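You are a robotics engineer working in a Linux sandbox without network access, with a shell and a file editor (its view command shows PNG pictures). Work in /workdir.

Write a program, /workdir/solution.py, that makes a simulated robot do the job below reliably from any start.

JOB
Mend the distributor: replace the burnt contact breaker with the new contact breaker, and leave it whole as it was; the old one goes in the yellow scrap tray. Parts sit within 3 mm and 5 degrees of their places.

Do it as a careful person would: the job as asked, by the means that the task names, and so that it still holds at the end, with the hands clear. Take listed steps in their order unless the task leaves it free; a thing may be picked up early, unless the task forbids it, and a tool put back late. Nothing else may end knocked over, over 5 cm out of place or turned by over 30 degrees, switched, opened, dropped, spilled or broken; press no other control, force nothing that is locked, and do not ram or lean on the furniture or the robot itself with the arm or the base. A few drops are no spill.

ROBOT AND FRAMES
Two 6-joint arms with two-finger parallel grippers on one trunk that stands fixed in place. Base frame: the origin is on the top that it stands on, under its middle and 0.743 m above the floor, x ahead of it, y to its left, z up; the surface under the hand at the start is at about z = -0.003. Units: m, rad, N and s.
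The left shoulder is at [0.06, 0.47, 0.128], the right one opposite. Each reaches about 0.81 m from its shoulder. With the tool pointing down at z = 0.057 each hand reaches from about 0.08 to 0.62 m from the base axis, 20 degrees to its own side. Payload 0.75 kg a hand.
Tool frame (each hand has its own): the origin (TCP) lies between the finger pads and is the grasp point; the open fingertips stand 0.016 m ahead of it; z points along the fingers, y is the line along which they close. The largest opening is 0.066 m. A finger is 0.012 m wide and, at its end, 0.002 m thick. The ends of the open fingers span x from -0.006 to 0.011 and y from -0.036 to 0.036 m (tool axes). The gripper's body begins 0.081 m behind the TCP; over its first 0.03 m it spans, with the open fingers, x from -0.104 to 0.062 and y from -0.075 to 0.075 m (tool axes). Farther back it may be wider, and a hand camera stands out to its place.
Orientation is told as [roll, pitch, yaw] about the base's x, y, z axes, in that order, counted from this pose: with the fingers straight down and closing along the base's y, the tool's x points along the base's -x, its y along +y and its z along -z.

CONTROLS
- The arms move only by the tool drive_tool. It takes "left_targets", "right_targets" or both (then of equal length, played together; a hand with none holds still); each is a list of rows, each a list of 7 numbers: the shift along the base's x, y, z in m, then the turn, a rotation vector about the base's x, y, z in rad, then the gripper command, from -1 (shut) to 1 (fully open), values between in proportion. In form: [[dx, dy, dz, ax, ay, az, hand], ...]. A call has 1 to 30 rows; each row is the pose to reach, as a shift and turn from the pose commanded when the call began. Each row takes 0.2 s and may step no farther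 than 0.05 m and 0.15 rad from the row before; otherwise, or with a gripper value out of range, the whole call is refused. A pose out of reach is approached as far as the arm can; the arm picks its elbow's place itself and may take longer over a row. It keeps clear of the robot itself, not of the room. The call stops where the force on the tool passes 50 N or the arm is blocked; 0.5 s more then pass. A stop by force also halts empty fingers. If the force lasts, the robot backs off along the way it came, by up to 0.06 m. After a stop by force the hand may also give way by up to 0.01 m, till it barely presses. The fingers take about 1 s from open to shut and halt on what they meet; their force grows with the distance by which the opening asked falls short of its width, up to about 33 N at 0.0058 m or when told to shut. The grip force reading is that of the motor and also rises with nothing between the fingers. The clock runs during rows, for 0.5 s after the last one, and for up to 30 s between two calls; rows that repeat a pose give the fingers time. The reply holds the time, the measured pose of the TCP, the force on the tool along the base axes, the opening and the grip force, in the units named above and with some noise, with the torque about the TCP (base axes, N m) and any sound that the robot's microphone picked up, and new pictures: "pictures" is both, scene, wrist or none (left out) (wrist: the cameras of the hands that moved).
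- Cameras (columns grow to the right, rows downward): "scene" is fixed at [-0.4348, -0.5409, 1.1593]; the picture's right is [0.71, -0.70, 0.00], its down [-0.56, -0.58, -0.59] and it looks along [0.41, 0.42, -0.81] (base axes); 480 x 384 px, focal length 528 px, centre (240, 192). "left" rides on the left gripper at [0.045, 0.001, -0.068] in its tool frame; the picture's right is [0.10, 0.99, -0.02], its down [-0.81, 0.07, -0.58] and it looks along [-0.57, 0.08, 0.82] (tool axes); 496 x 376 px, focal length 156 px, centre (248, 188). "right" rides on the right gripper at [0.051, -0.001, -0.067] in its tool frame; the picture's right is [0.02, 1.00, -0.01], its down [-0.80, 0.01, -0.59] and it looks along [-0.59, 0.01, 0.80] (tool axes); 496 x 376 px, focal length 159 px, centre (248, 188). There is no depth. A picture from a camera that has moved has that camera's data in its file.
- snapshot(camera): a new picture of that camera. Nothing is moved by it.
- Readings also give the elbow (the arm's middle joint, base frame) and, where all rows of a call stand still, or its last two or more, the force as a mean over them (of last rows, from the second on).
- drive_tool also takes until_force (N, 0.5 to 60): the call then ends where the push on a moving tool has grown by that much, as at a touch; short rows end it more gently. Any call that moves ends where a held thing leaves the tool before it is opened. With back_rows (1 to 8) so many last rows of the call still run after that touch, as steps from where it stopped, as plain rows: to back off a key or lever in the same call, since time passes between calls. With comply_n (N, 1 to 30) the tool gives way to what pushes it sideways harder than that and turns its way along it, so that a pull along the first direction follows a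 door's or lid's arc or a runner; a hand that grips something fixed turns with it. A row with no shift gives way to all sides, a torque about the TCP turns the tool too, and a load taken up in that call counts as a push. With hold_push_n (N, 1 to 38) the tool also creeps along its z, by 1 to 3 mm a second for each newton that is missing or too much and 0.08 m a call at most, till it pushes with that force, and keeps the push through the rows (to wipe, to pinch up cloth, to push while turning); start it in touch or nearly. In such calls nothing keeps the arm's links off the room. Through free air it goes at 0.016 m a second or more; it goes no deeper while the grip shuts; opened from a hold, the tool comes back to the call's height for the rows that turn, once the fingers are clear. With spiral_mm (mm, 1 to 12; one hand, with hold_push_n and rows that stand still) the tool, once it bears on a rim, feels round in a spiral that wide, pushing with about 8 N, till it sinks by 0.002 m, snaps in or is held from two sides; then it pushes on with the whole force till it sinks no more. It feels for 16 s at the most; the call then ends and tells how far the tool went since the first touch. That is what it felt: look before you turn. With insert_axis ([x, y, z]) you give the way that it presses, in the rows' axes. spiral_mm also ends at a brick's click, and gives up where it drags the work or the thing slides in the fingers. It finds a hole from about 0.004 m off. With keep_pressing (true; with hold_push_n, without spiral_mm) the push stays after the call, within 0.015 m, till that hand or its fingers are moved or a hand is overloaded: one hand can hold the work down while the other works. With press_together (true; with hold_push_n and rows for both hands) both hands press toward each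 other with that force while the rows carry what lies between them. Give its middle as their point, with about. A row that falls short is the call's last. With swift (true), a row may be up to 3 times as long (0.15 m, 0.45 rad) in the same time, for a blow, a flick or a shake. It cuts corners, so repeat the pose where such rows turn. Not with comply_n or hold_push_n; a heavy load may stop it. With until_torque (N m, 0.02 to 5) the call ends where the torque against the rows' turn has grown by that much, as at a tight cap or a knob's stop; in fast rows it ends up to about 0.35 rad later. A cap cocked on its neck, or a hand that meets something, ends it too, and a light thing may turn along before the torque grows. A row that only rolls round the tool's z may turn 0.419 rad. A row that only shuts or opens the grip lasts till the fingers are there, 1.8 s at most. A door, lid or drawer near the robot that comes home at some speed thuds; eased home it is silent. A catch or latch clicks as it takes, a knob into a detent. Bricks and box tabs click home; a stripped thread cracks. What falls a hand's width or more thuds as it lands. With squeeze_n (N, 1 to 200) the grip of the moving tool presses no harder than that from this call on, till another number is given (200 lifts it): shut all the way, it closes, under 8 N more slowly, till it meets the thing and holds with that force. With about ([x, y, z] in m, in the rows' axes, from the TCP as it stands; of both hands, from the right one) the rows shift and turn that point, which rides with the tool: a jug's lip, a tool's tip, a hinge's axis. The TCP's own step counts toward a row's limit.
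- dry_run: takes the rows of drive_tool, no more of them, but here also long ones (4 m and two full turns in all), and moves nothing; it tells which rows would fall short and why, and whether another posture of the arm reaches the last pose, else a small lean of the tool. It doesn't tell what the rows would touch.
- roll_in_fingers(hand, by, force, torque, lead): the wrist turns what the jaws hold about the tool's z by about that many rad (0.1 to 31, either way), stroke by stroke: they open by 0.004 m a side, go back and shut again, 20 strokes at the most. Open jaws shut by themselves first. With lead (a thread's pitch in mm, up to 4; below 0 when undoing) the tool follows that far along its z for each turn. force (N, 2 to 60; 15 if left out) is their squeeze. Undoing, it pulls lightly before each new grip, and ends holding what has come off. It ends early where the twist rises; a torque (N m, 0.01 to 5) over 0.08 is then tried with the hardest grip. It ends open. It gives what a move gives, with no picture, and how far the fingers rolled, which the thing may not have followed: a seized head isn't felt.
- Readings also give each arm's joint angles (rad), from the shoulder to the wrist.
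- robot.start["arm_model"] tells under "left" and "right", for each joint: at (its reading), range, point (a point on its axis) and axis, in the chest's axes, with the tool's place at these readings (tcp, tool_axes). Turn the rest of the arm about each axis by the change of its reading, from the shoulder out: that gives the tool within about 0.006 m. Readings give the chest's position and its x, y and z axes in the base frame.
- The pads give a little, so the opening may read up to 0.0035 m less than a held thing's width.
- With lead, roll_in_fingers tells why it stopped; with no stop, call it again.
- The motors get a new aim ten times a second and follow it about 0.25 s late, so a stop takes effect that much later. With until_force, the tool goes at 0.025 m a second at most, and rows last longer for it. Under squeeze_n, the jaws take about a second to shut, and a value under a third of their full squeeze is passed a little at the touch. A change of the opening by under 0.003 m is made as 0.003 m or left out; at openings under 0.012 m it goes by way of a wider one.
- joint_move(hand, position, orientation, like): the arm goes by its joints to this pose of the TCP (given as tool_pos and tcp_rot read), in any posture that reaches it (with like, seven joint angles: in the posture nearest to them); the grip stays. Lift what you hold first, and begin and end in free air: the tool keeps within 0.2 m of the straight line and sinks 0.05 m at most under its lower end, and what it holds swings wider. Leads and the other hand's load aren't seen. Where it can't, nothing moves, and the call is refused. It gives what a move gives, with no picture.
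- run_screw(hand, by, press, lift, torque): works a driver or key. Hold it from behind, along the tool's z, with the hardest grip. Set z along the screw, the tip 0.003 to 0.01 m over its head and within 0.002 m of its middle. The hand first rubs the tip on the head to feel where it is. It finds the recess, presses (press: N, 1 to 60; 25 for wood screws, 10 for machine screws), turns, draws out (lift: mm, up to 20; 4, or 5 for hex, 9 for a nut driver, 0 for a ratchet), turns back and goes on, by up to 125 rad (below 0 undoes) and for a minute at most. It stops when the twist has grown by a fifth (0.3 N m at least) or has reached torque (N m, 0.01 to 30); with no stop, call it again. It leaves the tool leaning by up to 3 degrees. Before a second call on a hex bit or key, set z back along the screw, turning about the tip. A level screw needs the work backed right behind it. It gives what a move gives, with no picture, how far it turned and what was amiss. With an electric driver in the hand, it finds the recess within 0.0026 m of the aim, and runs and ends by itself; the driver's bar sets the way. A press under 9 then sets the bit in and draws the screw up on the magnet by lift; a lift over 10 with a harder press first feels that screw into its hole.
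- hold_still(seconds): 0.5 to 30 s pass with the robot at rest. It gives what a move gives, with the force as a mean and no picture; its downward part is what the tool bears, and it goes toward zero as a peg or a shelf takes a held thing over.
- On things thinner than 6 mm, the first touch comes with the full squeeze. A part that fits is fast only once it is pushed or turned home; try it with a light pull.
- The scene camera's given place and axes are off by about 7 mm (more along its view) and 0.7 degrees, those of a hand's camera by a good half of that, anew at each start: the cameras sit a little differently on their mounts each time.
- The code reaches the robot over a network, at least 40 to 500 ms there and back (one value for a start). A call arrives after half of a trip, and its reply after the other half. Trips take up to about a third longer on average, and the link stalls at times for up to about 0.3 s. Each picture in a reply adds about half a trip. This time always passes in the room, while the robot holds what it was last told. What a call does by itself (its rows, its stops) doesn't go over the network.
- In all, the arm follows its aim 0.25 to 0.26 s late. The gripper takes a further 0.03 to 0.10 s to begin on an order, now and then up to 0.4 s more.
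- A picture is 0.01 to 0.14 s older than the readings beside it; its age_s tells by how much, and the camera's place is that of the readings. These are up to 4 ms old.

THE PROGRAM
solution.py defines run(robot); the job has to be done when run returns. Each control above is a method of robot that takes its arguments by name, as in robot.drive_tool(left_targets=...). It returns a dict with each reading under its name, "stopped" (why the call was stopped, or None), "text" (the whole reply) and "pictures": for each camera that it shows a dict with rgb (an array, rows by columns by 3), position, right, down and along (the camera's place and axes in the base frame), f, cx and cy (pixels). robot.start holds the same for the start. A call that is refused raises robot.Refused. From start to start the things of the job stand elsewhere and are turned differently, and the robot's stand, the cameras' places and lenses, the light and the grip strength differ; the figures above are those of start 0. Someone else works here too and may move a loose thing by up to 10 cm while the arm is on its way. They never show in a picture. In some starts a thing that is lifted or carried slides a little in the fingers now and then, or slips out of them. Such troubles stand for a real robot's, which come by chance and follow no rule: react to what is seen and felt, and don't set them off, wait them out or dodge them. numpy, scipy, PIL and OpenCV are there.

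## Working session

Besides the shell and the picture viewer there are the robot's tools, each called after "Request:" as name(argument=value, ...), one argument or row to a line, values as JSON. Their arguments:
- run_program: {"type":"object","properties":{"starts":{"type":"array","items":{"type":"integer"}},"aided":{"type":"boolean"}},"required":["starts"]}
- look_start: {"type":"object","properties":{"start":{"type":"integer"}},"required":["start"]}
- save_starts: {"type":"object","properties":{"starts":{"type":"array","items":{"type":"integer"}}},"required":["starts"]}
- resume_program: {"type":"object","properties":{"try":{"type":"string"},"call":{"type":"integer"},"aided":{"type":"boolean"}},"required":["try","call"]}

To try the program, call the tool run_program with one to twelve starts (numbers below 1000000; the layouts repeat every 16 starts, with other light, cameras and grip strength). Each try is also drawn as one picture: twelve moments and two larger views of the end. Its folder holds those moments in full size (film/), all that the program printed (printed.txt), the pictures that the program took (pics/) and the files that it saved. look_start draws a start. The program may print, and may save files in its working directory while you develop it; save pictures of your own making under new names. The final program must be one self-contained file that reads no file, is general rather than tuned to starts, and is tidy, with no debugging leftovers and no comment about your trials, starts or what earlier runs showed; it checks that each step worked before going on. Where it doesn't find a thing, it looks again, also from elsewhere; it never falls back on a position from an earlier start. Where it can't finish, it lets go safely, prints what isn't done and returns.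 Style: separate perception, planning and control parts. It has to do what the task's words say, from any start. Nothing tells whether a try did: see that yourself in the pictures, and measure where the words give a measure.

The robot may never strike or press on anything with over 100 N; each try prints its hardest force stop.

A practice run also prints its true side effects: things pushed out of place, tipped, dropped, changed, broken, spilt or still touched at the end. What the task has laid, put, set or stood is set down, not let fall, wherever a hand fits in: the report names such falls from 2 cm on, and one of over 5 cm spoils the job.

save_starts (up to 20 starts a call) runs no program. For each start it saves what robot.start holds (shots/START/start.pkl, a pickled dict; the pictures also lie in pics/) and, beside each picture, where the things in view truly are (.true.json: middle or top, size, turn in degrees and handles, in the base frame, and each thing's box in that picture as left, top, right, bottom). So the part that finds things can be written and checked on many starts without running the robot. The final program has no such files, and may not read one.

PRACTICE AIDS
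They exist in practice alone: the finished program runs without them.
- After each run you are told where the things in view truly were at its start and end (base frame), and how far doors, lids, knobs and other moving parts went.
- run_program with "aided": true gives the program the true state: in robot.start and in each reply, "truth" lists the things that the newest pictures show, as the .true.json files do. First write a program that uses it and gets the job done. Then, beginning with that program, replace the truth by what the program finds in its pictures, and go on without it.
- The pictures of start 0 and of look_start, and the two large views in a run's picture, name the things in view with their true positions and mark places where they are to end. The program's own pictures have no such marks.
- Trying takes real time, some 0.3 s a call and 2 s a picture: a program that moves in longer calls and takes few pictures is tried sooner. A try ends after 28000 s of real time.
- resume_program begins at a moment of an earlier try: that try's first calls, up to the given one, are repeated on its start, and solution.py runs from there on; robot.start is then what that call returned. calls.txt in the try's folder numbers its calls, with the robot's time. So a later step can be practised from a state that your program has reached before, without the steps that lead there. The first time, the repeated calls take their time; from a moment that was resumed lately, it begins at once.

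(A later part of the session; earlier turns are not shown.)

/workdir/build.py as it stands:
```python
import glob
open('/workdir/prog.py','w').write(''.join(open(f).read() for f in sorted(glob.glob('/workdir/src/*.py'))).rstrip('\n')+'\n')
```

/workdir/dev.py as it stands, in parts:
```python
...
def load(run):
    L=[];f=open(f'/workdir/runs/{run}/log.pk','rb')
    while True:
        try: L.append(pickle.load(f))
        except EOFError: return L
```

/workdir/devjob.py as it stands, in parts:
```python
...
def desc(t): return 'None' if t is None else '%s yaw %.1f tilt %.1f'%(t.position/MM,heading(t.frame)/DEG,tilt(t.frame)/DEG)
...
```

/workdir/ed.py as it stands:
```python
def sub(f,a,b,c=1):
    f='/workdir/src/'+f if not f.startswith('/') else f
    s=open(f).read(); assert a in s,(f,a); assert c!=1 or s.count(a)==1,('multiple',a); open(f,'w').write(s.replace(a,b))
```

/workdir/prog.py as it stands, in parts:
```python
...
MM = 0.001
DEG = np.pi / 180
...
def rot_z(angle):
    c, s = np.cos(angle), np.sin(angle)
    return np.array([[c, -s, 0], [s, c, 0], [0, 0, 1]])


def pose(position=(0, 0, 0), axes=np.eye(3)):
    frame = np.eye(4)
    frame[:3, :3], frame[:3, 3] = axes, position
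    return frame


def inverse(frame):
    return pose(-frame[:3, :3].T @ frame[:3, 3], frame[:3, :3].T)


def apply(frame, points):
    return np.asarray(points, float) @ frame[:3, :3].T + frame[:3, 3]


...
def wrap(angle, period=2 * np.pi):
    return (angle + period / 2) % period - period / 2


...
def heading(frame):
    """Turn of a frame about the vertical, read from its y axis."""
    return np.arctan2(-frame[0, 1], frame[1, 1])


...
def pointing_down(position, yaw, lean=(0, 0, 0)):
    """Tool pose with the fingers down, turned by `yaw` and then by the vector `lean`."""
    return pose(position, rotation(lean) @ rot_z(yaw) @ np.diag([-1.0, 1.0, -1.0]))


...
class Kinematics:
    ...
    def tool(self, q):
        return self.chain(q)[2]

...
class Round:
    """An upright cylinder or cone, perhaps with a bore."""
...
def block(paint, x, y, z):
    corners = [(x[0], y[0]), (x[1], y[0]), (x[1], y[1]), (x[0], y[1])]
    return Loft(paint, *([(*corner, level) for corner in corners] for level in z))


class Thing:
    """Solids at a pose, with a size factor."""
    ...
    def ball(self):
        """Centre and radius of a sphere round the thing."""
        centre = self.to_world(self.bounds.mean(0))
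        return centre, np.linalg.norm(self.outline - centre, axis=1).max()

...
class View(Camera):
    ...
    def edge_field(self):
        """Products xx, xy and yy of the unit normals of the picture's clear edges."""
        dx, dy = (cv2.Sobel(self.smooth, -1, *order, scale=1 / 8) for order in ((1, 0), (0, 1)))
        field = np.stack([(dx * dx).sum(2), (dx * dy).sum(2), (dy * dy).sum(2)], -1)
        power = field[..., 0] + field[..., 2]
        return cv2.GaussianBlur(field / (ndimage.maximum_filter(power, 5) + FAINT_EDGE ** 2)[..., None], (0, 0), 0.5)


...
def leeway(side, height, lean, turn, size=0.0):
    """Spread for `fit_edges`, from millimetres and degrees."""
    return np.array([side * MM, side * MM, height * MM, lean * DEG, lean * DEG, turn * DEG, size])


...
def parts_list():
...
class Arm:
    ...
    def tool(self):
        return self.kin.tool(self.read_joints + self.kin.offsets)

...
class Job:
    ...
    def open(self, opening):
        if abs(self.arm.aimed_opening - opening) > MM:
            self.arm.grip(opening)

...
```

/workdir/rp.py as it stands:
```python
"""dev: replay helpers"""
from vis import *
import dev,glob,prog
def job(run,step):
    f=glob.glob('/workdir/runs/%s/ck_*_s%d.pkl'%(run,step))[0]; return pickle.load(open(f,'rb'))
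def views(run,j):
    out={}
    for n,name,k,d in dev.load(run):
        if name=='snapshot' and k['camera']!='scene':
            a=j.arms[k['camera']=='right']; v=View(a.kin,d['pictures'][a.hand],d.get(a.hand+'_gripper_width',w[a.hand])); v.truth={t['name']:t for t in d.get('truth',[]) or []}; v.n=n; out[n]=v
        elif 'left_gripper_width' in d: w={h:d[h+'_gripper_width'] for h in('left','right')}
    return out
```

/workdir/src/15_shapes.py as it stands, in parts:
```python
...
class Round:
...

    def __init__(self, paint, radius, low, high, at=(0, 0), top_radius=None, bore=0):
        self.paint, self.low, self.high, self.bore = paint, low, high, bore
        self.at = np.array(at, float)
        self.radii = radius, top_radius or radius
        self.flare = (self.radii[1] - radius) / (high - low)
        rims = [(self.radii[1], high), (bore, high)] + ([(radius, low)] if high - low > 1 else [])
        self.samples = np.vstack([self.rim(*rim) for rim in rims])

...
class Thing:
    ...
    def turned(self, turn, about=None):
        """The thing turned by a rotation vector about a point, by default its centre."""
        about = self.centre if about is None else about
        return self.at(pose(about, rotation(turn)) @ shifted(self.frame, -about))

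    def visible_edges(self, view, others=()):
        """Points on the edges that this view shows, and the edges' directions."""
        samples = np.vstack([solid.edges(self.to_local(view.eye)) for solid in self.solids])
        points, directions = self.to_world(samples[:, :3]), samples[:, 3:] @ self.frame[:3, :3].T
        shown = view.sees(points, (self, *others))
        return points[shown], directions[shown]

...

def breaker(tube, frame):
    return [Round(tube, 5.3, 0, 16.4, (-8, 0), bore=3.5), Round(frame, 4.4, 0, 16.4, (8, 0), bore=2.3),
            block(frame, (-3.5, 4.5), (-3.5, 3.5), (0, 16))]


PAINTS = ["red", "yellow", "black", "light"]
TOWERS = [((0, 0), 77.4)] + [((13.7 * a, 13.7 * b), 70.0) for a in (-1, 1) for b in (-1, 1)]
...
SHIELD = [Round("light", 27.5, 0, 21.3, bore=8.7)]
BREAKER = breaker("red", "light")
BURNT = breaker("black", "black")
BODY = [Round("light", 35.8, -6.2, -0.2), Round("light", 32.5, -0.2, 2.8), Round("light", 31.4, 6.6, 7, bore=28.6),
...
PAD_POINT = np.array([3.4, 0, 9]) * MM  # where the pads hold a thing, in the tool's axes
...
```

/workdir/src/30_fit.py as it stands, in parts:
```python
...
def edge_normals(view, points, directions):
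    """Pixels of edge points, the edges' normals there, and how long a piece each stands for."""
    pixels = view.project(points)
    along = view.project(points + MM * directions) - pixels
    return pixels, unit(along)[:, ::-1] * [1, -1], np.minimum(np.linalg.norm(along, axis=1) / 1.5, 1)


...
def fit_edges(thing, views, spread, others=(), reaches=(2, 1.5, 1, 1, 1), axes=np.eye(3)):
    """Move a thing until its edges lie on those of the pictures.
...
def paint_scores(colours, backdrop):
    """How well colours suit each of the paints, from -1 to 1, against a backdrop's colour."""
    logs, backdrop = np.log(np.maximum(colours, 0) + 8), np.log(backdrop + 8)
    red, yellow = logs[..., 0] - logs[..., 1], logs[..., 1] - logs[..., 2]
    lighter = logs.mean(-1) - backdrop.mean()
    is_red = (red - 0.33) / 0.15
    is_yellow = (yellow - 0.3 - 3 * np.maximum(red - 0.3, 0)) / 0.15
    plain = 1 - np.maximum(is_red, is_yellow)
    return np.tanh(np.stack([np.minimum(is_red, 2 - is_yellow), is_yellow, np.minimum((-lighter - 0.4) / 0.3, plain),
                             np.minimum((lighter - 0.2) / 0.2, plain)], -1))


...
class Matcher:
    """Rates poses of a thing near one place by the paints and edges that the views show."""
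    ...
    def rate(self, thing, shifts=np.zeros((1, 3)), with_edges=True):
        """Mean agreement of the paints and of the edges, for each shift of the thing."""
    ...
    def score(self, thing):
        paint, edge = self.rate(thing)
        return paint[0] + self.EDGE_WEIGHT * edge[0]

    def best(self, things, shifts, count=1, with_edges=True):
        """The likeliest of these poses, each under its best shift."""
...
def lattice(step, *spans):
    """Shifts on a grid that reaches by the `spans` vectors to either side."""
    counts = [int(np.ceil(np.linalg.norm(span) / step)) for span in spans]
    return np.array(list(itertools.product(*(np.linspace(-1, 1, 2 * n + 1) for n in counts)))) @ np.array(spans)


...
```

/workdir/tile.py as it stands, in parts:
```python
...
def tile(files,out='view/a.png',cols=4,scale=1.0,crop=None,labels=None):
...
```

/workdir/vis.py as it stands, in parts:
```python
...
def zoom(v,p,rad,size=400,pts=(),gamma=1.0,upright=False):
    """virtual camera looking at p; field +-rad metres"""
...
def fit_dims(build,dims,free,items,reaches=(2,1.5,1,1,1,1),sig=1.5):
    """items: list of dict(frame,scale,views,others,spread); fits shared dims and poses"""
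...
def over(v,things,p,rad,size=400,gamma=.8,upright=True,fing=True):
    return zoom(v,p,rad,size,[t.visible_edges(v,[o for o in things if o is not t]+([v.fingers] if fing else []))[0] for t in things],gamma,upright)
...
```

```bash
cd /workdir && cat > t21.py <<'E'
from rp import *
r='016_start0'; j=job(r,5); V=views(r,j); s=j.bench.scale
def build(rf,rt,h,xf,xt,bf,bt,w0,w1,wy0,wy1,wh,s0,s1,sy0,sy1,sz0,sz1,n0,n1,ny,nz0,nz1):
    return [Round('red',rf,0,h,(xf,0),bore=bf),Round('light',rt,0,h,(xt,0),bore=bt),block('light',(w0,w1),(wy0,wy1),(0,wh)),block('red',(s0,s1),(sy0,sy1),(sz0,sz1)),block('red',(n0,n1),(3,ny),(nz0,nz1))]
d=dict(rf=5.3,rt=4.4,h=16.4,xf=-8,xt=8,bf=3.3,bt=2.3,w0=-3.5,w1=4.5,wy0=-3.5,wy1=3.5,wh=16,s0=-5.5,s1=6,sy0=-5.3,sy1=-4.3,sz0=2,sz1=12,n0=-3.5,n1=0,ny=5.8,nz0=5,nz1=11)
its=[dict(frame=pose([-.0002,-.1338,-.005],rot_z(-173*DEG)),scale=s,views=[V[n] for n in(431,433,435,438)],spread=leeway(2,2,0,4)),
     dict(frame=pose([.00125,-.135,-.005],rot_z(-178*DEG)),scale=s,views=[V[n] for n in(459,461,463,468,478)],spread=leeway(2,2,0,4))]
g=inverse(V[494].tool)@pose([.0008,-.135,.0125],rot_z(-178*DEG))
for n in (494,499,508,545): its.append(dict(frame=V[n].tool@g,scale=s,views=[V[n]],spread=leeway(1,1,1,2)))
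d=fit_dims(build,d,[k for k in d if k not in('xf','w0','w1')],its,reaches=(2,2,1.5,1.5,1,1,1,1))
zs=[]
for it in its:
    t=Thing(build(**d),it['frame'],it['scale']); print(desc(t))
    for v in it['views'][:3]: zs+=[zoom(v,t.centre,.018,400,gamma=.7),over(v,[t],t.centre,.018,400,gamma=.7,upright=False)]
tile(zs[:20],'view/a.png',5)
print(V[463].truth['contact breaker'])
E
python t21.py
```

```text
found 0.50 {'rf': 5.45, 'rt': 4.47, 'h': 15.55, 'xf': -8.0, 'xt': 7.45, 'bf': 3.1, 'bt': 1.99, 'w0': -3.5, 'w1': 4.5, 'wy0': -4.38, 'wy1': 3.71, 'wh': 14.82, 's0': -6.13, 's1': 6.65, 'sy0': -5.55, 'sy1': -5.55, 'sz0': 2.77, 'sz1': 11.83, 'n0': -3.04, 'n1': 0.44, 'ny': 5.63, 'nz0': 3.86, 'nz1': 10.91}
[  -0.12 -134.70   -4.40] yaw -175.1 tilt 0.0 s 1.007
[   1.30 -134.94   -4.24] yaw -177.5 tilt 0.0 s 1.007
[   0.68 -135.64   12.69] yaw -177.5 tilt 0.4 s 1.007
[ 83.47  75.28 119.16] yaw -94.6 tilt 2.9 s 1.007
[  44.26 -147.50   23.18] yaw -44.6 tilt 33.0 s 1.007
[  45.09 -145.13   21.18] yaw -44.3 tilt 33.2 s 1.007
{'name': 'contact breaker', 'centre': [0.007, -0.134, 0.005], 'size': [0.026, 0.012, 0.017], 'yaw': -178.0, 'tilt': 0, 'foot_top_z': [-0.003, 0.013]}
```

View /workdir/view/a.png

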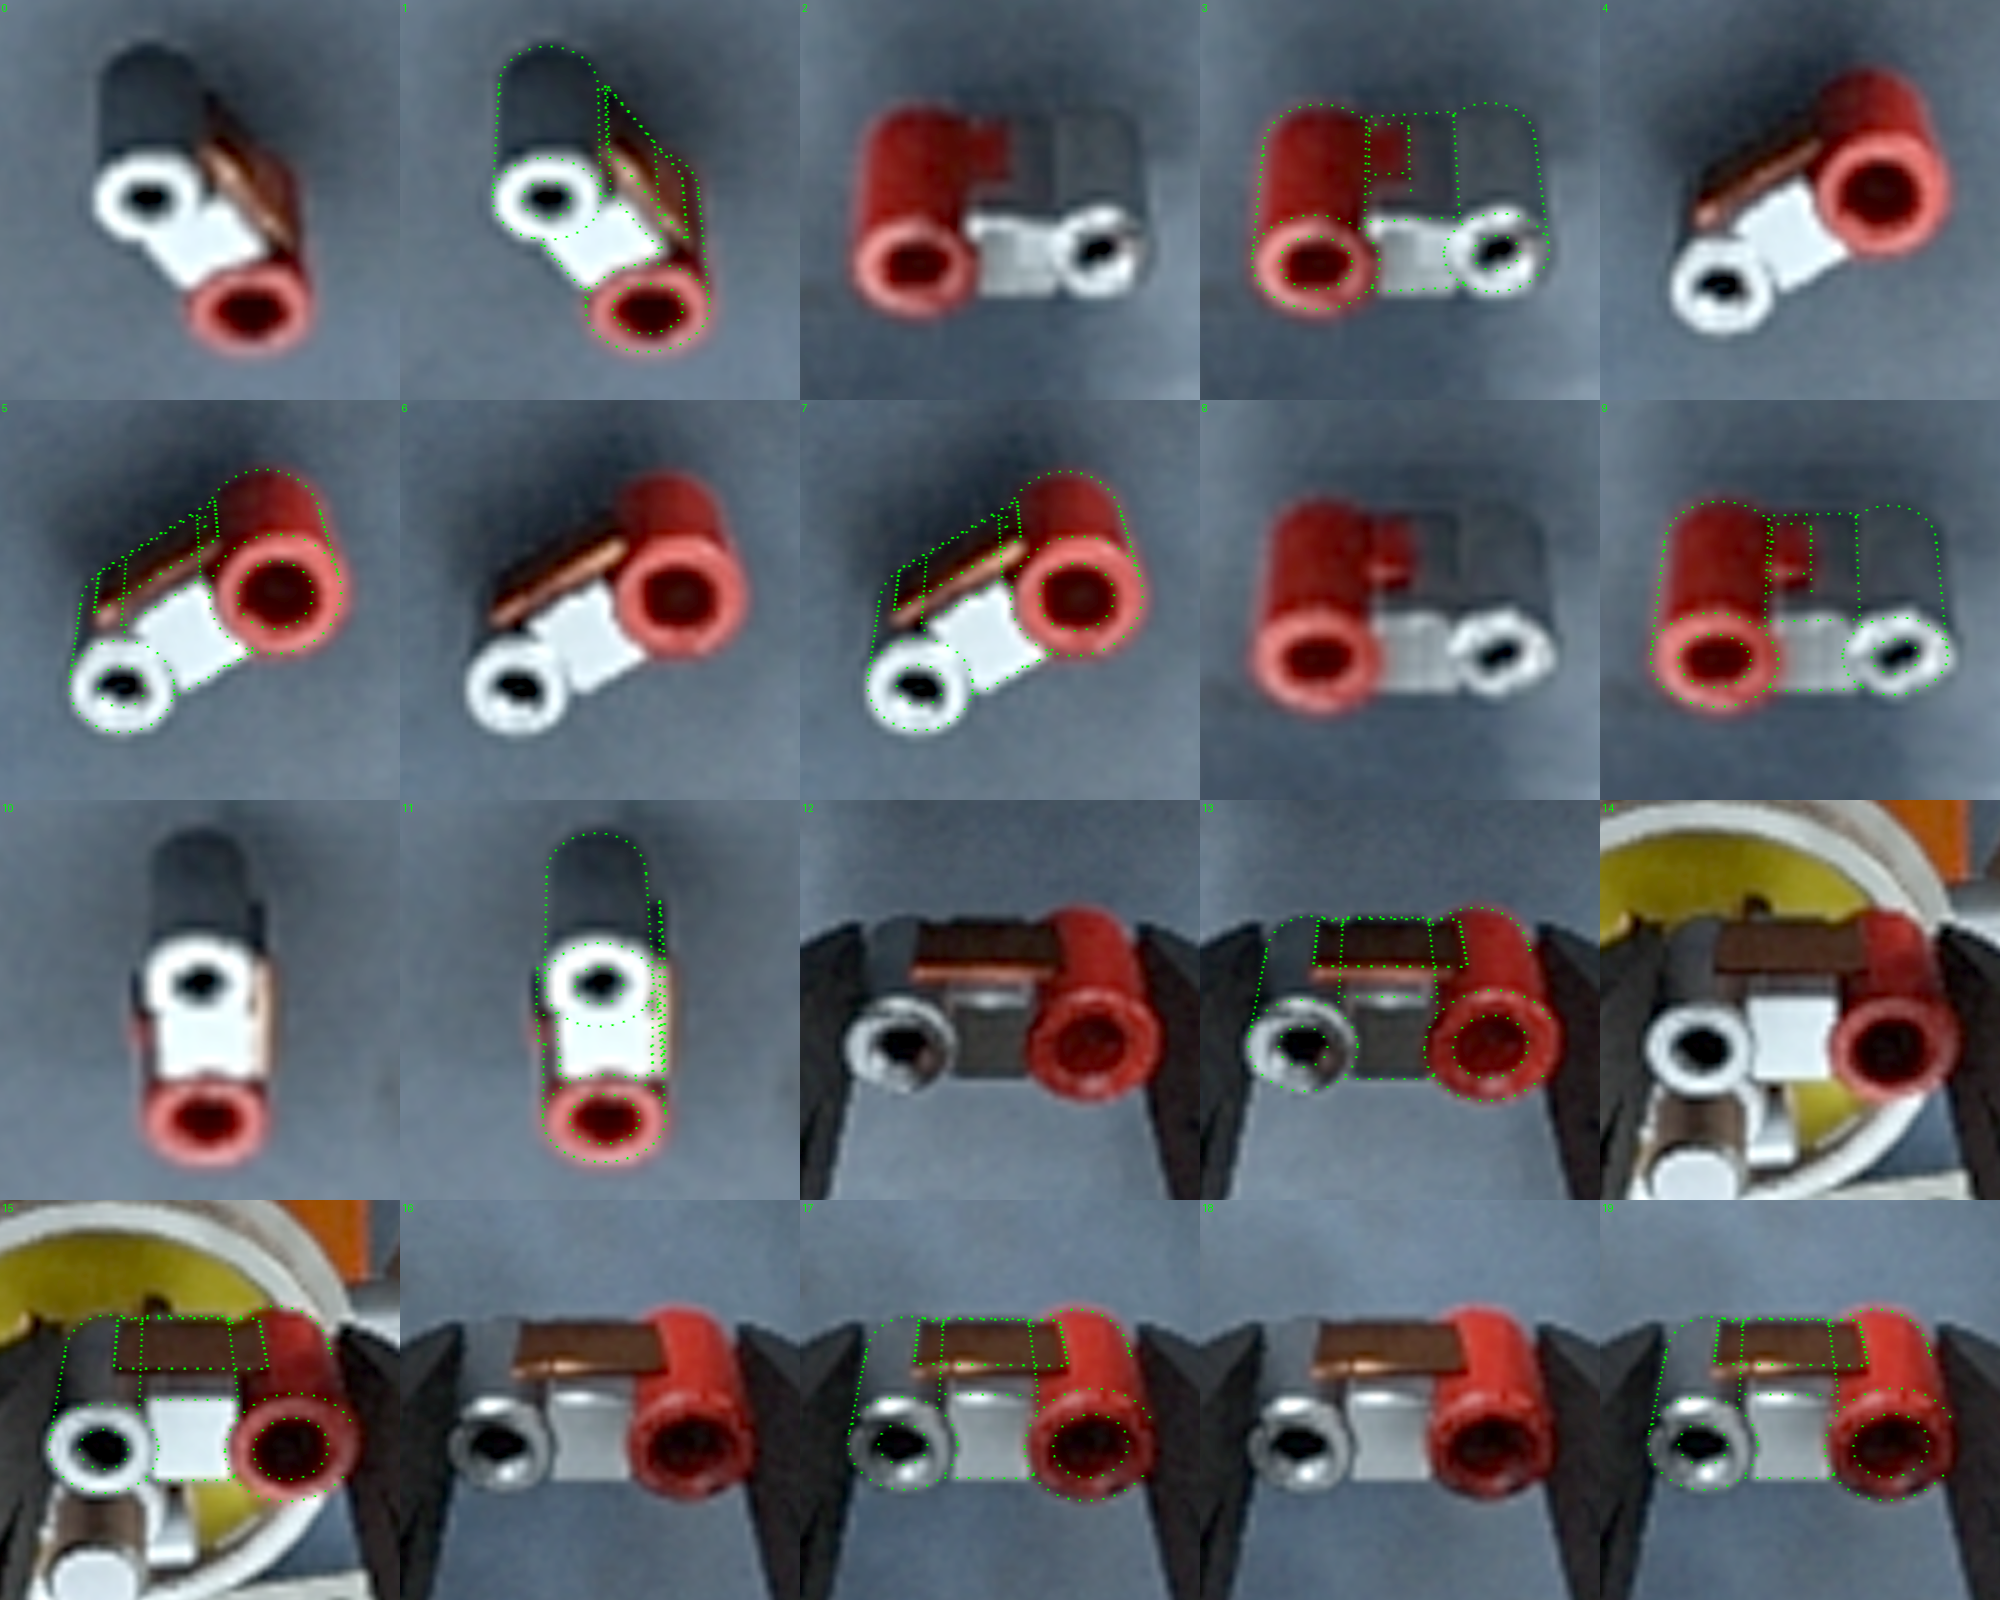

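```bash
cd /workdir && python - <<'E'
from ed import sub
sub('15_shapes.py','''def breaker(tube, frame):
    return [Round(tube, 5.3, 0, 16.4, (-8, 0), bore=3.5), Round(frame, 4.4, 0, 16.4, (8, 0), bore=2.3),
            block(frame, (-3.5, 4.5), (-3.5, 3.5), (0, 16))]


PAINTS = ["red", "yellow", "black", "light"]''','''def breaker(lever, frame, eye):
    """Two tubes and the web between them, with the spring on one side and the heel on the other."""
    return [Round(lever, 5.4, 0, 16.1, (-8, 0), bore=3.1), Round(frame, 4.4, 0, 15.6, (7.6, 0), bore=2, covered=True),
            Round(eye, 4.4, 15.6, 16.1, (7.6, 0), bore=2), block(frame, (-3.5, 4.5), (-4.2, 3.8), (0, 15.3)),
            block(lever, (-6, 6.6), (-5.8, -4.6), (3, 12.8)), block(lever, (-3, 0.4), (3, 5.8), (4.3, 11.5))]


PAINTS = ["red", "yellow", "black", "light", "steel"]''')
sub('15_shapes.py','''BREAKER = breaker("red", "light")
BURNT = breaker("black", "black")''','''BREAKER = breaker("red", "steel", "light")
BURNT = breaker("black", "black", "black")''')
sub('15_shapes.py','top_radius=None, bore=0):','top_radius=None, bore=0, covered=False):')
sub('15_shapes.py','''rims = [(self.radii[1], high), (bore, high)] + ([(radius, low)] if high - low > 1 else [])''','''rims = [(self.radii[1], high), (bore, high)] * (not covered) + [(radius, low)] * (high - low > 1)''')
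sub('30_fit.py','''np.minimum((lighter - 0.2) / 0.2, plain)], -1))''','''np.minimum((lighter - 0.2) / 0.2, plain), np.minimum(0.3, plain)], -1))''')
E
python build.py
cat > t22.py <<'E'
from rp import *
import sys,time
D=[]
for r in ('016_start0','016_start1'):
    j=job(r,4); V=views(r,j); b=j.bench; P=dict(zip(['cap','rot','dus','bur','new'],parts_list())); step=None; cnt={}
    for l in open('runs/%s/out.txt'%r):
        if '=====' in l: step=['','cap','rot','dus','bur','new'][int(l.split()[2])]
        if 'in hand' in l:
            n=int(l.split()[0][1:]); p=P[step]; v=V[n]; cnt[step]=cnt.get(step,0)+1
            if cnt[step]>5: continue
            oth=[b.body,*b.stand]
            fits=[]
            for yaw in ([0] if step in('cap','rot','dus') else (90,270)):
                g=pointing_down(np.multiply(p.holds[0].point,b.scale*MM),yaw*DEG)@pose(-PAD_POINT)
                t=Thing(p.solids,v.tool@inverse(g),b.scale)
                fits.append(fit_edges(t,[v],np.array([MM,.3*MM,MM,.5*DEG,1*DEG,2*DEG,0]),oth,axes=v.tool[:3,:3]))
            D.append((r,n,step,v,max(fits,key=lambda f:Matcher(f[0],[v],oth).score(f[0]))[0],oth))
pickle.dump(D,open('hand.pkl','wb'))
for r,n,step,v,t,oth in D:
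    m=Matcher(t,[v],oth); x,y,z=v.tool[:3,:3].T; out=[]
    for a in range(-40,41,10):
        h,=m.best([t.turned(y*a*DEG,apply(v.tool,PAD_POINT))],lattice(MM,10*MM*x,10*MM*z))
        h=fit_edges(h,[v],np.array([2*MM,.3*MM,2*MM,.5*DEG,.5*DEG,2*DEG,0]),oth,axes=v.tool[:3,:3])[0]
        p,e=m.rate(h); pts,dr=h.visible_edges(v,[*oth,v.fingers]); L=edge_normals(v,pts,dr)[2].sum()
        out.append('%.2f/%.2f/%d'%(p[0],e[0],L))
    print(r[-1],n,step,*out)
E
python t22.py
```

```text
0 115 cap 0.51/0.17/682 0.48/0.16/656 0.42/0.21/683 0.58/0.22/825 0.73/0.36/922 0.57/0.21/953 0.48/0.18/902 0.68/0.15/773 0.74/0.15/744
0 122 cap 0.44/0.20/680 0.43/0.16/653 0.31/0.21/678 0.53/0.23/825 0.78/0.42/922 0.53/0.22/954 0.40/0.19/902 0.56/0.16/778 0.49/0.18/737
0 180 rot 0.59/0.29/198 0.59/0.30/194 0.62/0.30/219 0.67/0.31/240 0.73/0.35/240 0.73/0.30/212 0.76/0.28/188 0.77/0.24/144 0.77/0.18/117
0 187 rot 0.44/0.33/205 0.44/0.37/194 0.46/0.39/219 0.47/0.38/240 0.52/0.45/230 0.48/0.40/210 0.45/0.36/186 0.42/0.32/146 0.47/0.20/146
0 248 dus 0.75/0.29/215 0.76/0.29/216 0.73/0.29/215 0.70/0.39/253 0.72/0.53/296 0.70/0.32/310 0.70/0.22/303 0.67/0.20/293 0.62/0.22/276
0 255 dus 0.88/0.31/217 0.89/0.32/216 0.86/0.31/215 0.82/0.42/252 0.85/0.66/295 0.81/0.34/309 0.79/0.21/299 0.73/0.20/290 0.74/0.18/261
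0 325 bur 0.50/0.24/175 0.58/0.27/170 0.68/0.23/175 0.76/0.27/168 0.72/0.27/165 0.76/0.19/167 0.76/0.17/171 0.76/0.18/171 0.73/0.19/167
0 336 bur 0.81/0.14/176 0.56/0.22/168 0.65/0.21/180 0.76/0.22/195 0.69/0.27/204 0.68/0.23/200 0.67/0.20/205 0.65/0.20/201 0.62/0.22/195
0 347 bur 0.81/0.14/176 0.55/0.22/167 0.65/0.20/180 0.76/0.22/195 0.68/0.28/210 0.68/0.22/202 0.67/0.19/206 0.66/0.20/201 0.63/0.22/195
0 349 bur 0.80/0.15/176 0.54/0.22/164 0.65/0.21/179 0.76/0.22/195 0.68/0.29/208 0.69/0.23/203 0.69/0.20/205 0.66/0.20/201 0.62/0.22/196
0 351 bur 0.56/0.28/178 0.60/0.29/173 0.48/0.27/183 0.40/0.28/194 0.15/0.38/205 0.13/0.26/204 0.14/0.22/205 0.12/0.24/200 0.08/0.26/195
0 494 new 0.32/0.25/175 0.37/0.29/164 0.42/0.28/178 0.45/0.32/187 0.44/0.42/204 0.39/0.30/215 0.33/0.23/226 0.36/0.20/227 0.33/0.21/218
0 499 new 0.31/0.30/174 0.42/0.33/186 0.44/0.29/182 0.56/0.30/190 0.58/0.39/206 0.47/0.30/216 0.36/0.26/221 0.35/0.19/224 0.35/0.23/217
0 508 new 0.21/0.26/177 0.28/0.28/162 0.36/0.28/177 0.42/0.31/193 0.42/0.38/198 0.35/0.33/215 0.32/0.25/222 0.30/0.22/224 0.28/0.22/218
0 518 new 0.22/0.25/178 0.29/0.28/161 0.36/0.27/177 0.42/0.31/194 0.42/0.37/198 0.36/0.32/215 0.32/0.24/226 0.26/0.23/214 0.28/0.21/218
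0 520 new 0.22/0.26/178 0.29/0.29/160 0.36/0.28/177 0.43/0.32/193 0.43/0.38/198 0.37/0.33/215 0.33/0.24/225 0.30/0.22/223 0.30/0.22/218
1 122 cap 0.36/0.11/705 0.22/0.13/610 0.21/0.17/603 0.37/0.15/751 0.47/0.27/865 0.47/0.21/927 0.48/0.18/916 0.59/0.17/811 0.54/0.17/661
1 128 cap 0.34/0.15/690 0.28/0.14/614 0.35/0.18/664 0.47/0.16/750 0.56/0.29/848 0.52/0.21/927 0.50/0.14/895 0.46/0.16/817 0.53/0.14/682
1 190 rot 0.37/0.17/209 0.40/0.21/196 0.41/0.24/221 0.40/0.24/238 0.45/0.25/245 0.61/0.23/227 0.63/0.20/203 0.61/0.21/174 0.63/0.17/152
1 198 rot 0.34/0.17/210 0.37/0.21/204 0.38/0.24/220 0.27/0.20/242 0.48/0.21/245 0.52/0.20/230 0.47/0.21/207 0.46/0.23/177 0.45/0.18/154
1 263 dus 0.76/0.23/211 0.69/0.27/215 0.58/0.29/212 0.65/0.31/223 0.66/0.52/281 0.70/0.24/309 0.69/0.22/302 0.67/0.21/292 0.65/0.22/275
1 270 dus 0.91/0.27/218 0.93/0.28/216 0.92/0.28/213 0.88/0.32/213 0.91/0.61/274 0.88/0.29/304 0.78/0.20/311 0.76/0.21/302 0.86/0.17/282
1 337 bur 0.75/0.19/164 0.86/0.22/126 0.93/0.18/139 0.87/0.19/191 0.78/0.23/198 0.77/0.22/209 0.85/0.15/193 0.88/0.15/165 0.89/0.18/158
1 347 bur 0.70/0.26/168 0.74/0.26/178 0.57/0.25/190 0.60/0.22/199 0.35/0.27/215 0.28/0.23/227 0.32/0.20/230 0.17/0.24/227 0.31/0.19/219
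1 349 bur 0.76/0.20/171 0.69/0.21/175 0.77/0.17/188 0.69/0.22/199 0.62/0.20/213 0.53/0.20/210 0.69/0.16/209 0.67/0.16/206 0.63/0.18/198
1 351 bur 0.68/0.24/170 0.76/0.22/180 0.80/0.19/190 0.73/0.26/200 0.75/0.24/213 0.71/0.22/221 0.71/0.19/223 0.65/0.16/228 0.64/0.19/220
1 362 bur 0.69/0.23/169 0.77/0.21/179 0.81/0.19/189 0.75/0.26/200 0.68/0.26/215 0.70/0.21/221 0.71/0.18/231 0.66/0.16/228 0.64/0.19/220
```

```bash
cd /workdir; grep "in hand\|measure\|distributor" runs/016_start1/out.txt | cut -c1-220 | head -16; python - <<'E'
from rp import *
D=pickle.load(open('hand.pkl','rb')); zs=[]
for r,n,step,v,t,oth in D:
    if r[-1]=='1' and n in (122,190,198,337,349):
        rad=t.ball[1]*1.2
        zs+=[zoom(v,t.centre,rad,330,gamma=.5),over(v,[t],t.centre,rad,330,gamma=.5,upright=False)]
        w=v.rgb; v.rgb=np.uint8(np.clip(255*(v.edge_field[...,0]+v.edge_field[...,2]),0,255))[...,None].repeat(3,2); zs.append(zoom(v,t.centre,rad,330)); v.rgb=w
tile(zs[0::3]+zs[1::3]+zs[2::3],'view/a.png',5)
E
```

```text
#64   distributor [153.43  25.85  91.09] yaw -90.7 tilt 0.0 s 1.090 TRUE [148.00  26.00  89.00] yaw -91.0 tilt 0
#72   distributor [153.48  26.00  91.08] yaw -90.6 tilt 0.1 s 1.090 TRUE [148.00  26.00  89.00] yaw -91.0 tilt 0
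#80   measure cap True [153.54  26.10  91.49] yaw -90.6 tilt 0.1 TRUE [148.00  26.00  89.00] yaw -91.0 tilt 0
#122   in hand: moved [-0.41  0.30 -0.00] [-0.06 -0.71 -0.32] score 2.06 [154.16  25.93 148.93] yaw -90.5 tilt 0.6 TRUE [148.00  26.00 146.00] yaw -91.0 tilt 1 w 58.4
#128   in hand: moved [-0.14  0.07 -0.21] [ 0.01 -0.46  0.09] score 2.56 [177.48 274.16  17.06] yaw -71.3 tilt 0.4 TRUE [173.00 274.00  14.00] yaw -72.0 tilt 0 w 58.4
#162   measure rotor arm True [153.47  25.78 121.82] yaw -90.2 tilt 0.1 TRUE [148.00  20.00 120.00] yaw -91.0 tilt 0
#190   in hand: moved [0.36 0.21 0.29] [ 0.19  2.35 -0.23] score 2.13 [153.07  26.05 139.56] yaw -90.3 tilt 2.6 TRUE [148.00  20.00 139.00] yaw -91.0 tilt 1 w 23.1
#198   in hand: moved [-0.16  0.13  0.48] [-0.06  0.22  0.04] score 2.06 [180.48 176.95  13.89] yaw -86.1 tilt 0.1 TRUE [175.00 172.00  13.00] yaw -87.0 tilt 4 w 23.1
#232   measure dust shield True [153.86  25.57  94.79] yaw -90.6 tilt 0.1 TRUE [148.00  26.00  93.00] yaw -91.0 tilt 0
#263   in hand: moved [ 0.52  0.41 -0.47] [ 0.62  0.88 -0.17] score 2.70 [154.95  26.16 139.64] yaw -90.7 tilt 1.3 TRUE [149.00  26.00 138.00] yaw -91.0 tilt 0 w 58.8
#270   in hand: moved [-0.07 -0.09  0.24] [-0.35 -1.73 -0.07] score 3.37 [ 57.71 272.21  15.08] yaw -105.5 tilt 2.0 TRUE [ 52.00 273.00  12.00] yaw -106.0 tilt 1 w 58.8
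#298   measure burnt breaker True [137.53  26.03  93.74] yaw -90.9 tilt 0.1 TRUE [133.00  26.00  93.00] yaw -91.0 tilt 0
#337   in hand: moved [-0.81  0.14 -0.57] [ 0.20  1.31 -0.90] score 2.12 [139.05  25.24 111.80] yaw -90.1 tilt 1.1 TRUE [134.00  26.00 111.00] yaw -91.0 tilt 0 w 27.3
#347   in hand: moved [-13.88   0.17   2.22] [ -0.25 -39.61  -1.15] score 1.98 [ 193.19 -237.69   17.58] yaw -27.2 tilt 39.6 TRUE [ 179.00 -250.00   19.00] yaw -21.0 tilt 1 w 27.3
#349   in hand: moved [-3.31  0.42  4.53] [ 0.38  0.34 -1.10] score 1.96 [ 184.55 -251.04   13.53] yaw -11.0 tilt 1.2 TRUE [ 177.00 -255.00   24.00] yaw -7.0 tilt 39 w 27.3
#351   in hand: moved [-0.12  0.23  0.22] [ 0.27  0.39 -1.18] score 2.00 [ 184.86 -250.24   17.66] yaw -10.5 tilt 0.9 TRUE [ 177.00 -254.00   29.00] yaw -8.0 tilt 38 w 27.3
```

View /workdir/view/a.png

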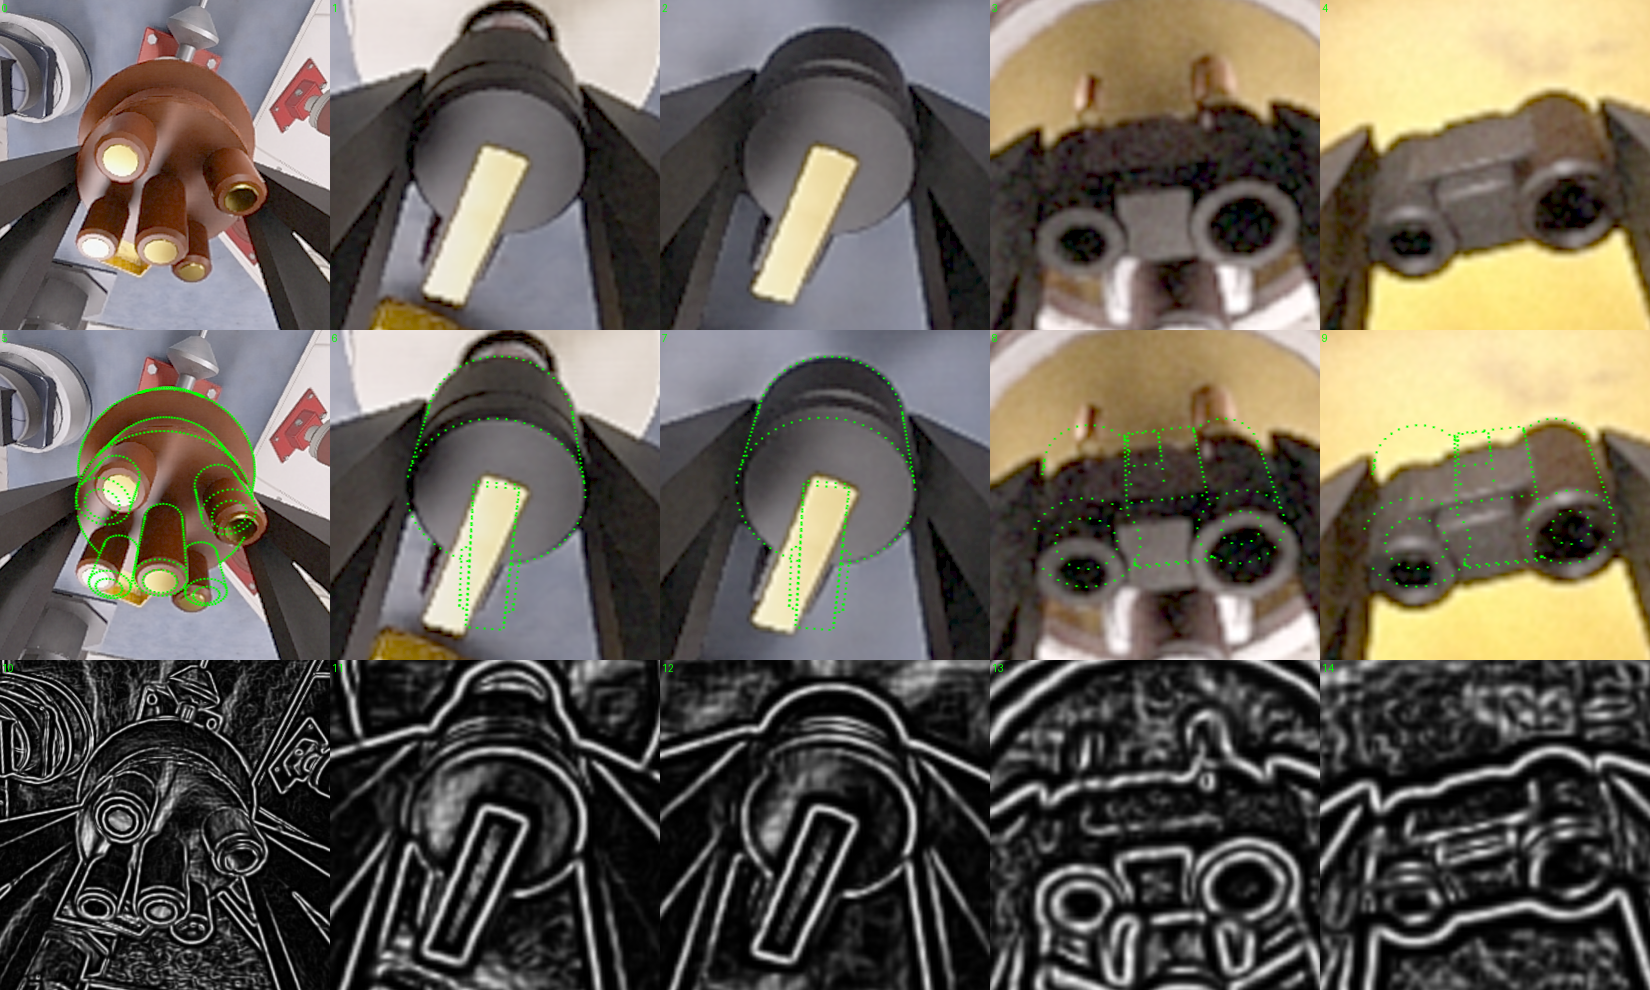

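```bash
cd /workdir && python - <<'E'
from rp import *
zs=[]
for r,name,lo,hi in (('016_start1','burnt contact breaker',330,600),('016_start0','burnt contact breaker',320,410),('016_start0','contact breaker',490,610)):
    j=job(r,4); V=views(r,j); T={n:d['time_s'] for n,_,_,d in dev.load(r) if 'time_s' in d}
    out=[]
    for n,v in V.items():
        if lo<n<hi and name in v.truth:
            t=v.truth[name]; out.append('%d t%.0f w%.1f y%.0f'%(n,T.get(n,T[n-1]),v.opening/MM,wrap(t['yaw']*DEG-heading(v.tool)-np.pi/2,np.pi)/DEG))
            if r[-1]=='1' and len(out)%4==1: zs.append(zoom(v,apply(v.tool,PAD_POINT),.022,300,gamma=.6))
    print(r,name,' | '.join(out))
tile(zs[:10],'view/a.png',5)
E
grep -n "grip\|measure burnt" runs/016_start1/out.txt | cut -c1-200 | tail -8; sed -n '/#298 /,/#347 /p' runs/016_start1/out.txt | cut -c1-220
```

```text
016_start1 burnt contact breaker 337 t521 w27.3 y-0 | 347 t536 w27.3 y8 | 349 t539 w27.3 y7 | 351 t541 w27.3 y6 | 362 t553 w27.3 y6 | 364 t555 w27.3 y6 | 375 t567 w27.3 y6 | 377 t569 w27.3 y6 | 389 t583 w27.3 y6 | 391 t584 w27.3 y6 | 393 t588 w27.3 y8 | 395 t591 w27.3 y7 | 406 t603 w26.9 y10 | 408 t606 w26.9 y13 | 410 t609 w26.9 y11 | 421 t621 w26.9 y11 | 423 t623 w26.9 y12 | 433 t634 w26.9 y12 | 435 t636 w26.9 y12 | 445 t647 w26.9 y12 | 447 t649 w26.9 y12 | 457 t660 w26.9 y12 | 460 t665 w26.9 y12 | 472 t679 w26.9 y12 | 474 t681 w25.9 y18 | 485 t693 w25.9 y18 | 487 t695 w25.9 y17 | 497 t706 w25.9 y17 | 499 t708 w25.9 y17 | 510 t720 w25.9 y17 | 512 t722 w25.9 y18 | 523 t734 w25.9 y18 | 525 t736 w25.9 y18 | 527 t738 w25.9 y18 | 536 t748 w25.9 y18 | 538 t750 w25.9 y18 | 549 t762 w25.9 y18 | 551 t764 w25.9 y19
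016_start0 burnt contact breaker 325 t521 w24.9 y6 | 336 t542 w24.9 y5 | 347 t554 w24.9 y5 | 349 t556 w24.9 y5 | 351 t561 w24.9 y6 | 353 t567 w24.9 y5 | 363 t579 w24.9 y5 | 365 t580 w24.9 y5 | 376 t593 w24.9 y5 | 378 t595 w24.9 y5 | 389 t607 w24.9 y5 | 391 t609 w24.9 y5 | 402 t622 w24.9 y5 | 404 t624 w24.9 y5
016_start0 contact breaker 494 t764 w24.9 y-0 | 499 t783 w24.9 y-0 | 508 t796 w24.9 y-0 | 518 t807 w24.9 y-0 | 520 t809 w24.9 y-0 | 530 t820 w24.9 y-0 | 532 t822 w24.9 y-0 | 543 t834 w24.9 y-0 | 545 t836 w24.9 y-0 | 556 t849 w24.9 y0 | 558 t851 w24.9 y1 | 570 t865 w24.9 y-0 | 572 t867 w24.9 y-0 | 584 t881 w24.9 y-0 | 586 t883 w24.9 y-0 | 597 t895 w24.9 y0 | 599 t897 w24.9 y0
93:#232   choose_grip dust shield L w 55 [154.69  22.22 119.05] yaw -76 lean 0 cpu 0.2
103:#249    grip 0.0 -> 58.8 {'squeeze_n': 15}
114:#278    grip 66.0 -> 66.1 {}
117:#286   choose_grip burnt breaker R w 25.7 [141.17  26.03 114.68] yaw -1 lean 0 cpu 0.6
126:#298   measure burnt breaker True [137.53  26.03  93.74] yaw -90.9 tilt 0.1 TRUE [133.00  26.00  93.00] yaw -91.0 tilt 0
127:#298   choose_grip burnt breaker R w 25.7 [140.92  26.41 113.65] yaw -1 lean 0 cpu 0.6
128:#299    grip 38.0 -> 38.1 {}
140:#327    grip 0.0 -> 27.3 {'squeeze_n': 200}
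#298      settle 3 views [137.53  26.03  93.74] yaw -90.9 tilt 0.1 score 1.76 cpu 0.5
#298   measure burnt breaker True [137.53  26.03  93.74] yaw -90.9 tilt 0.1 TRUE [133.00  26.00  93.00] yaw -91.0 tilt 0
#298   choose_grip burnt breaker R w 25.7 [140.92  26.41 113.65] yaw -1 lean 0 cpu 0.6
#299    grip 38.0 -> 38.1 {}
#300    travel r [157.77  60.62 169.69] yaw -120 lean 0 miss [-1.13 -2.23  1.66]
#302    travel r [140.91  26.32 175.12] yaw -1 lean 0 miss [ 0.34  1.12 -6.94]
#303    travel r [140.91  26.32 150.12] yaw -1 lean 0 miss [ 0.56  1.59 -0.21]
#304      settle 1 views [137.92  25.70  93.74] yaw -91.6 tilt 0.1 score 2.17 cpu 0.2
#304   has_moved burnt breaker False TRUE [133.00  26.00  93.00] yaw -91.0 tilt 0
#306    creep r -> True dir [-0.07 -0.20 -0.98] miss [-0.55 -0.20  0.68] [-0.34 -0.18 -0.04] 2.7/5 0.6/4
#312    creep r -> True dir [ 0.04  0.02 -1.00] miss [ 0.58 -1.28 -0.31] [-0.17 -0.00 -0.37] 10.7/1 8.5/2 2.8/2 2.0/2 1.1/1 -0.3/-2
#318    creep r -> True dir [-0.07  0.14 -0.99] miss [ 0.47  0.02 -0.76] [ 0.23 -0.06 -0.14] 8.6/-0 5.0/-2 4.4/1 0.8/1 -0.7/2
#319      settle 1 views [137.87  25.66  93.74] yaw -90.2 tilt 0.1 score 2.05 cpu 0.2
#319   has_moved burnt breaker False TRUE [133.00  26.00  93.00] yaw -91.0 tilt 0
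#326    creep r -> True dir [-0.03  0.00 -1.00] miss [-0.83 -2.15 -3.32] [-0.86  0.08  0.29] 12.5/2 12.4/1 11.5/3 8.3/3 5.6/3 2.0/4 -3.3/-0
#327    grip 0.0 -> 27.3 {'squeeze_n': 200}
#328    relax r clicked False 1.3/-3 side [0.10 0.10]
#336    creep r -> True dir [-0.01 -0.01  1.00] miss [0.89 0.03 0.68] [-0.28 -0.24 -0.02] 14.4/3 8.9/1 8.9/2 8.9/3 4.5/3 4.1/5 2.0/4 -0.7/3
#337   in hand: moved [-0.81  0.14 -0.57] [ 0.20  1.31 -0.90] score 2.12 [139.05  25.24 111.80] yaw -90.1 tilt 1.1 TRUE [134.00  26.00 111.00] yaw -91.0 tilt 0 w 27.3
#337   choose_way way_to_goal [ 185.05 -247.81   16.93] yaw 60 lean 1 cpu 0.0
#343    creep r -> True dir [-0.56 -0.00  0.83] miss [ 0.97 -0.16 -0.09] [ 0.24  0.04 -0.04] 14.0/1 12.3/3 9.7/4 6.9/5 4.5/3 0.6/4
#344    travel r [101.96 -33.64 144.79] yaw -1 lean 0 miss [ 2.80  1.07 -0.31]
#345    travel r [ 185.05 -247.81   59.93] yaw 60 lean 1 miss [ 1.75 -0.10  2.86]
#346    travel r [ 185.05 -247.81   34.93] yaw 60 lean 1 miss [1.59 0.06 1.78]
#347   in hand: moved [-13.88   0.17   2.22] [ -0.25 -39.61  -1.15] score 1.98 [ 193.19 -237.69   17.58] yaw -27.2 tilt 39.6 TRUE [ 179.00 -250.00   19.00] yaw -21.0 tilt 1 w 27.3
```

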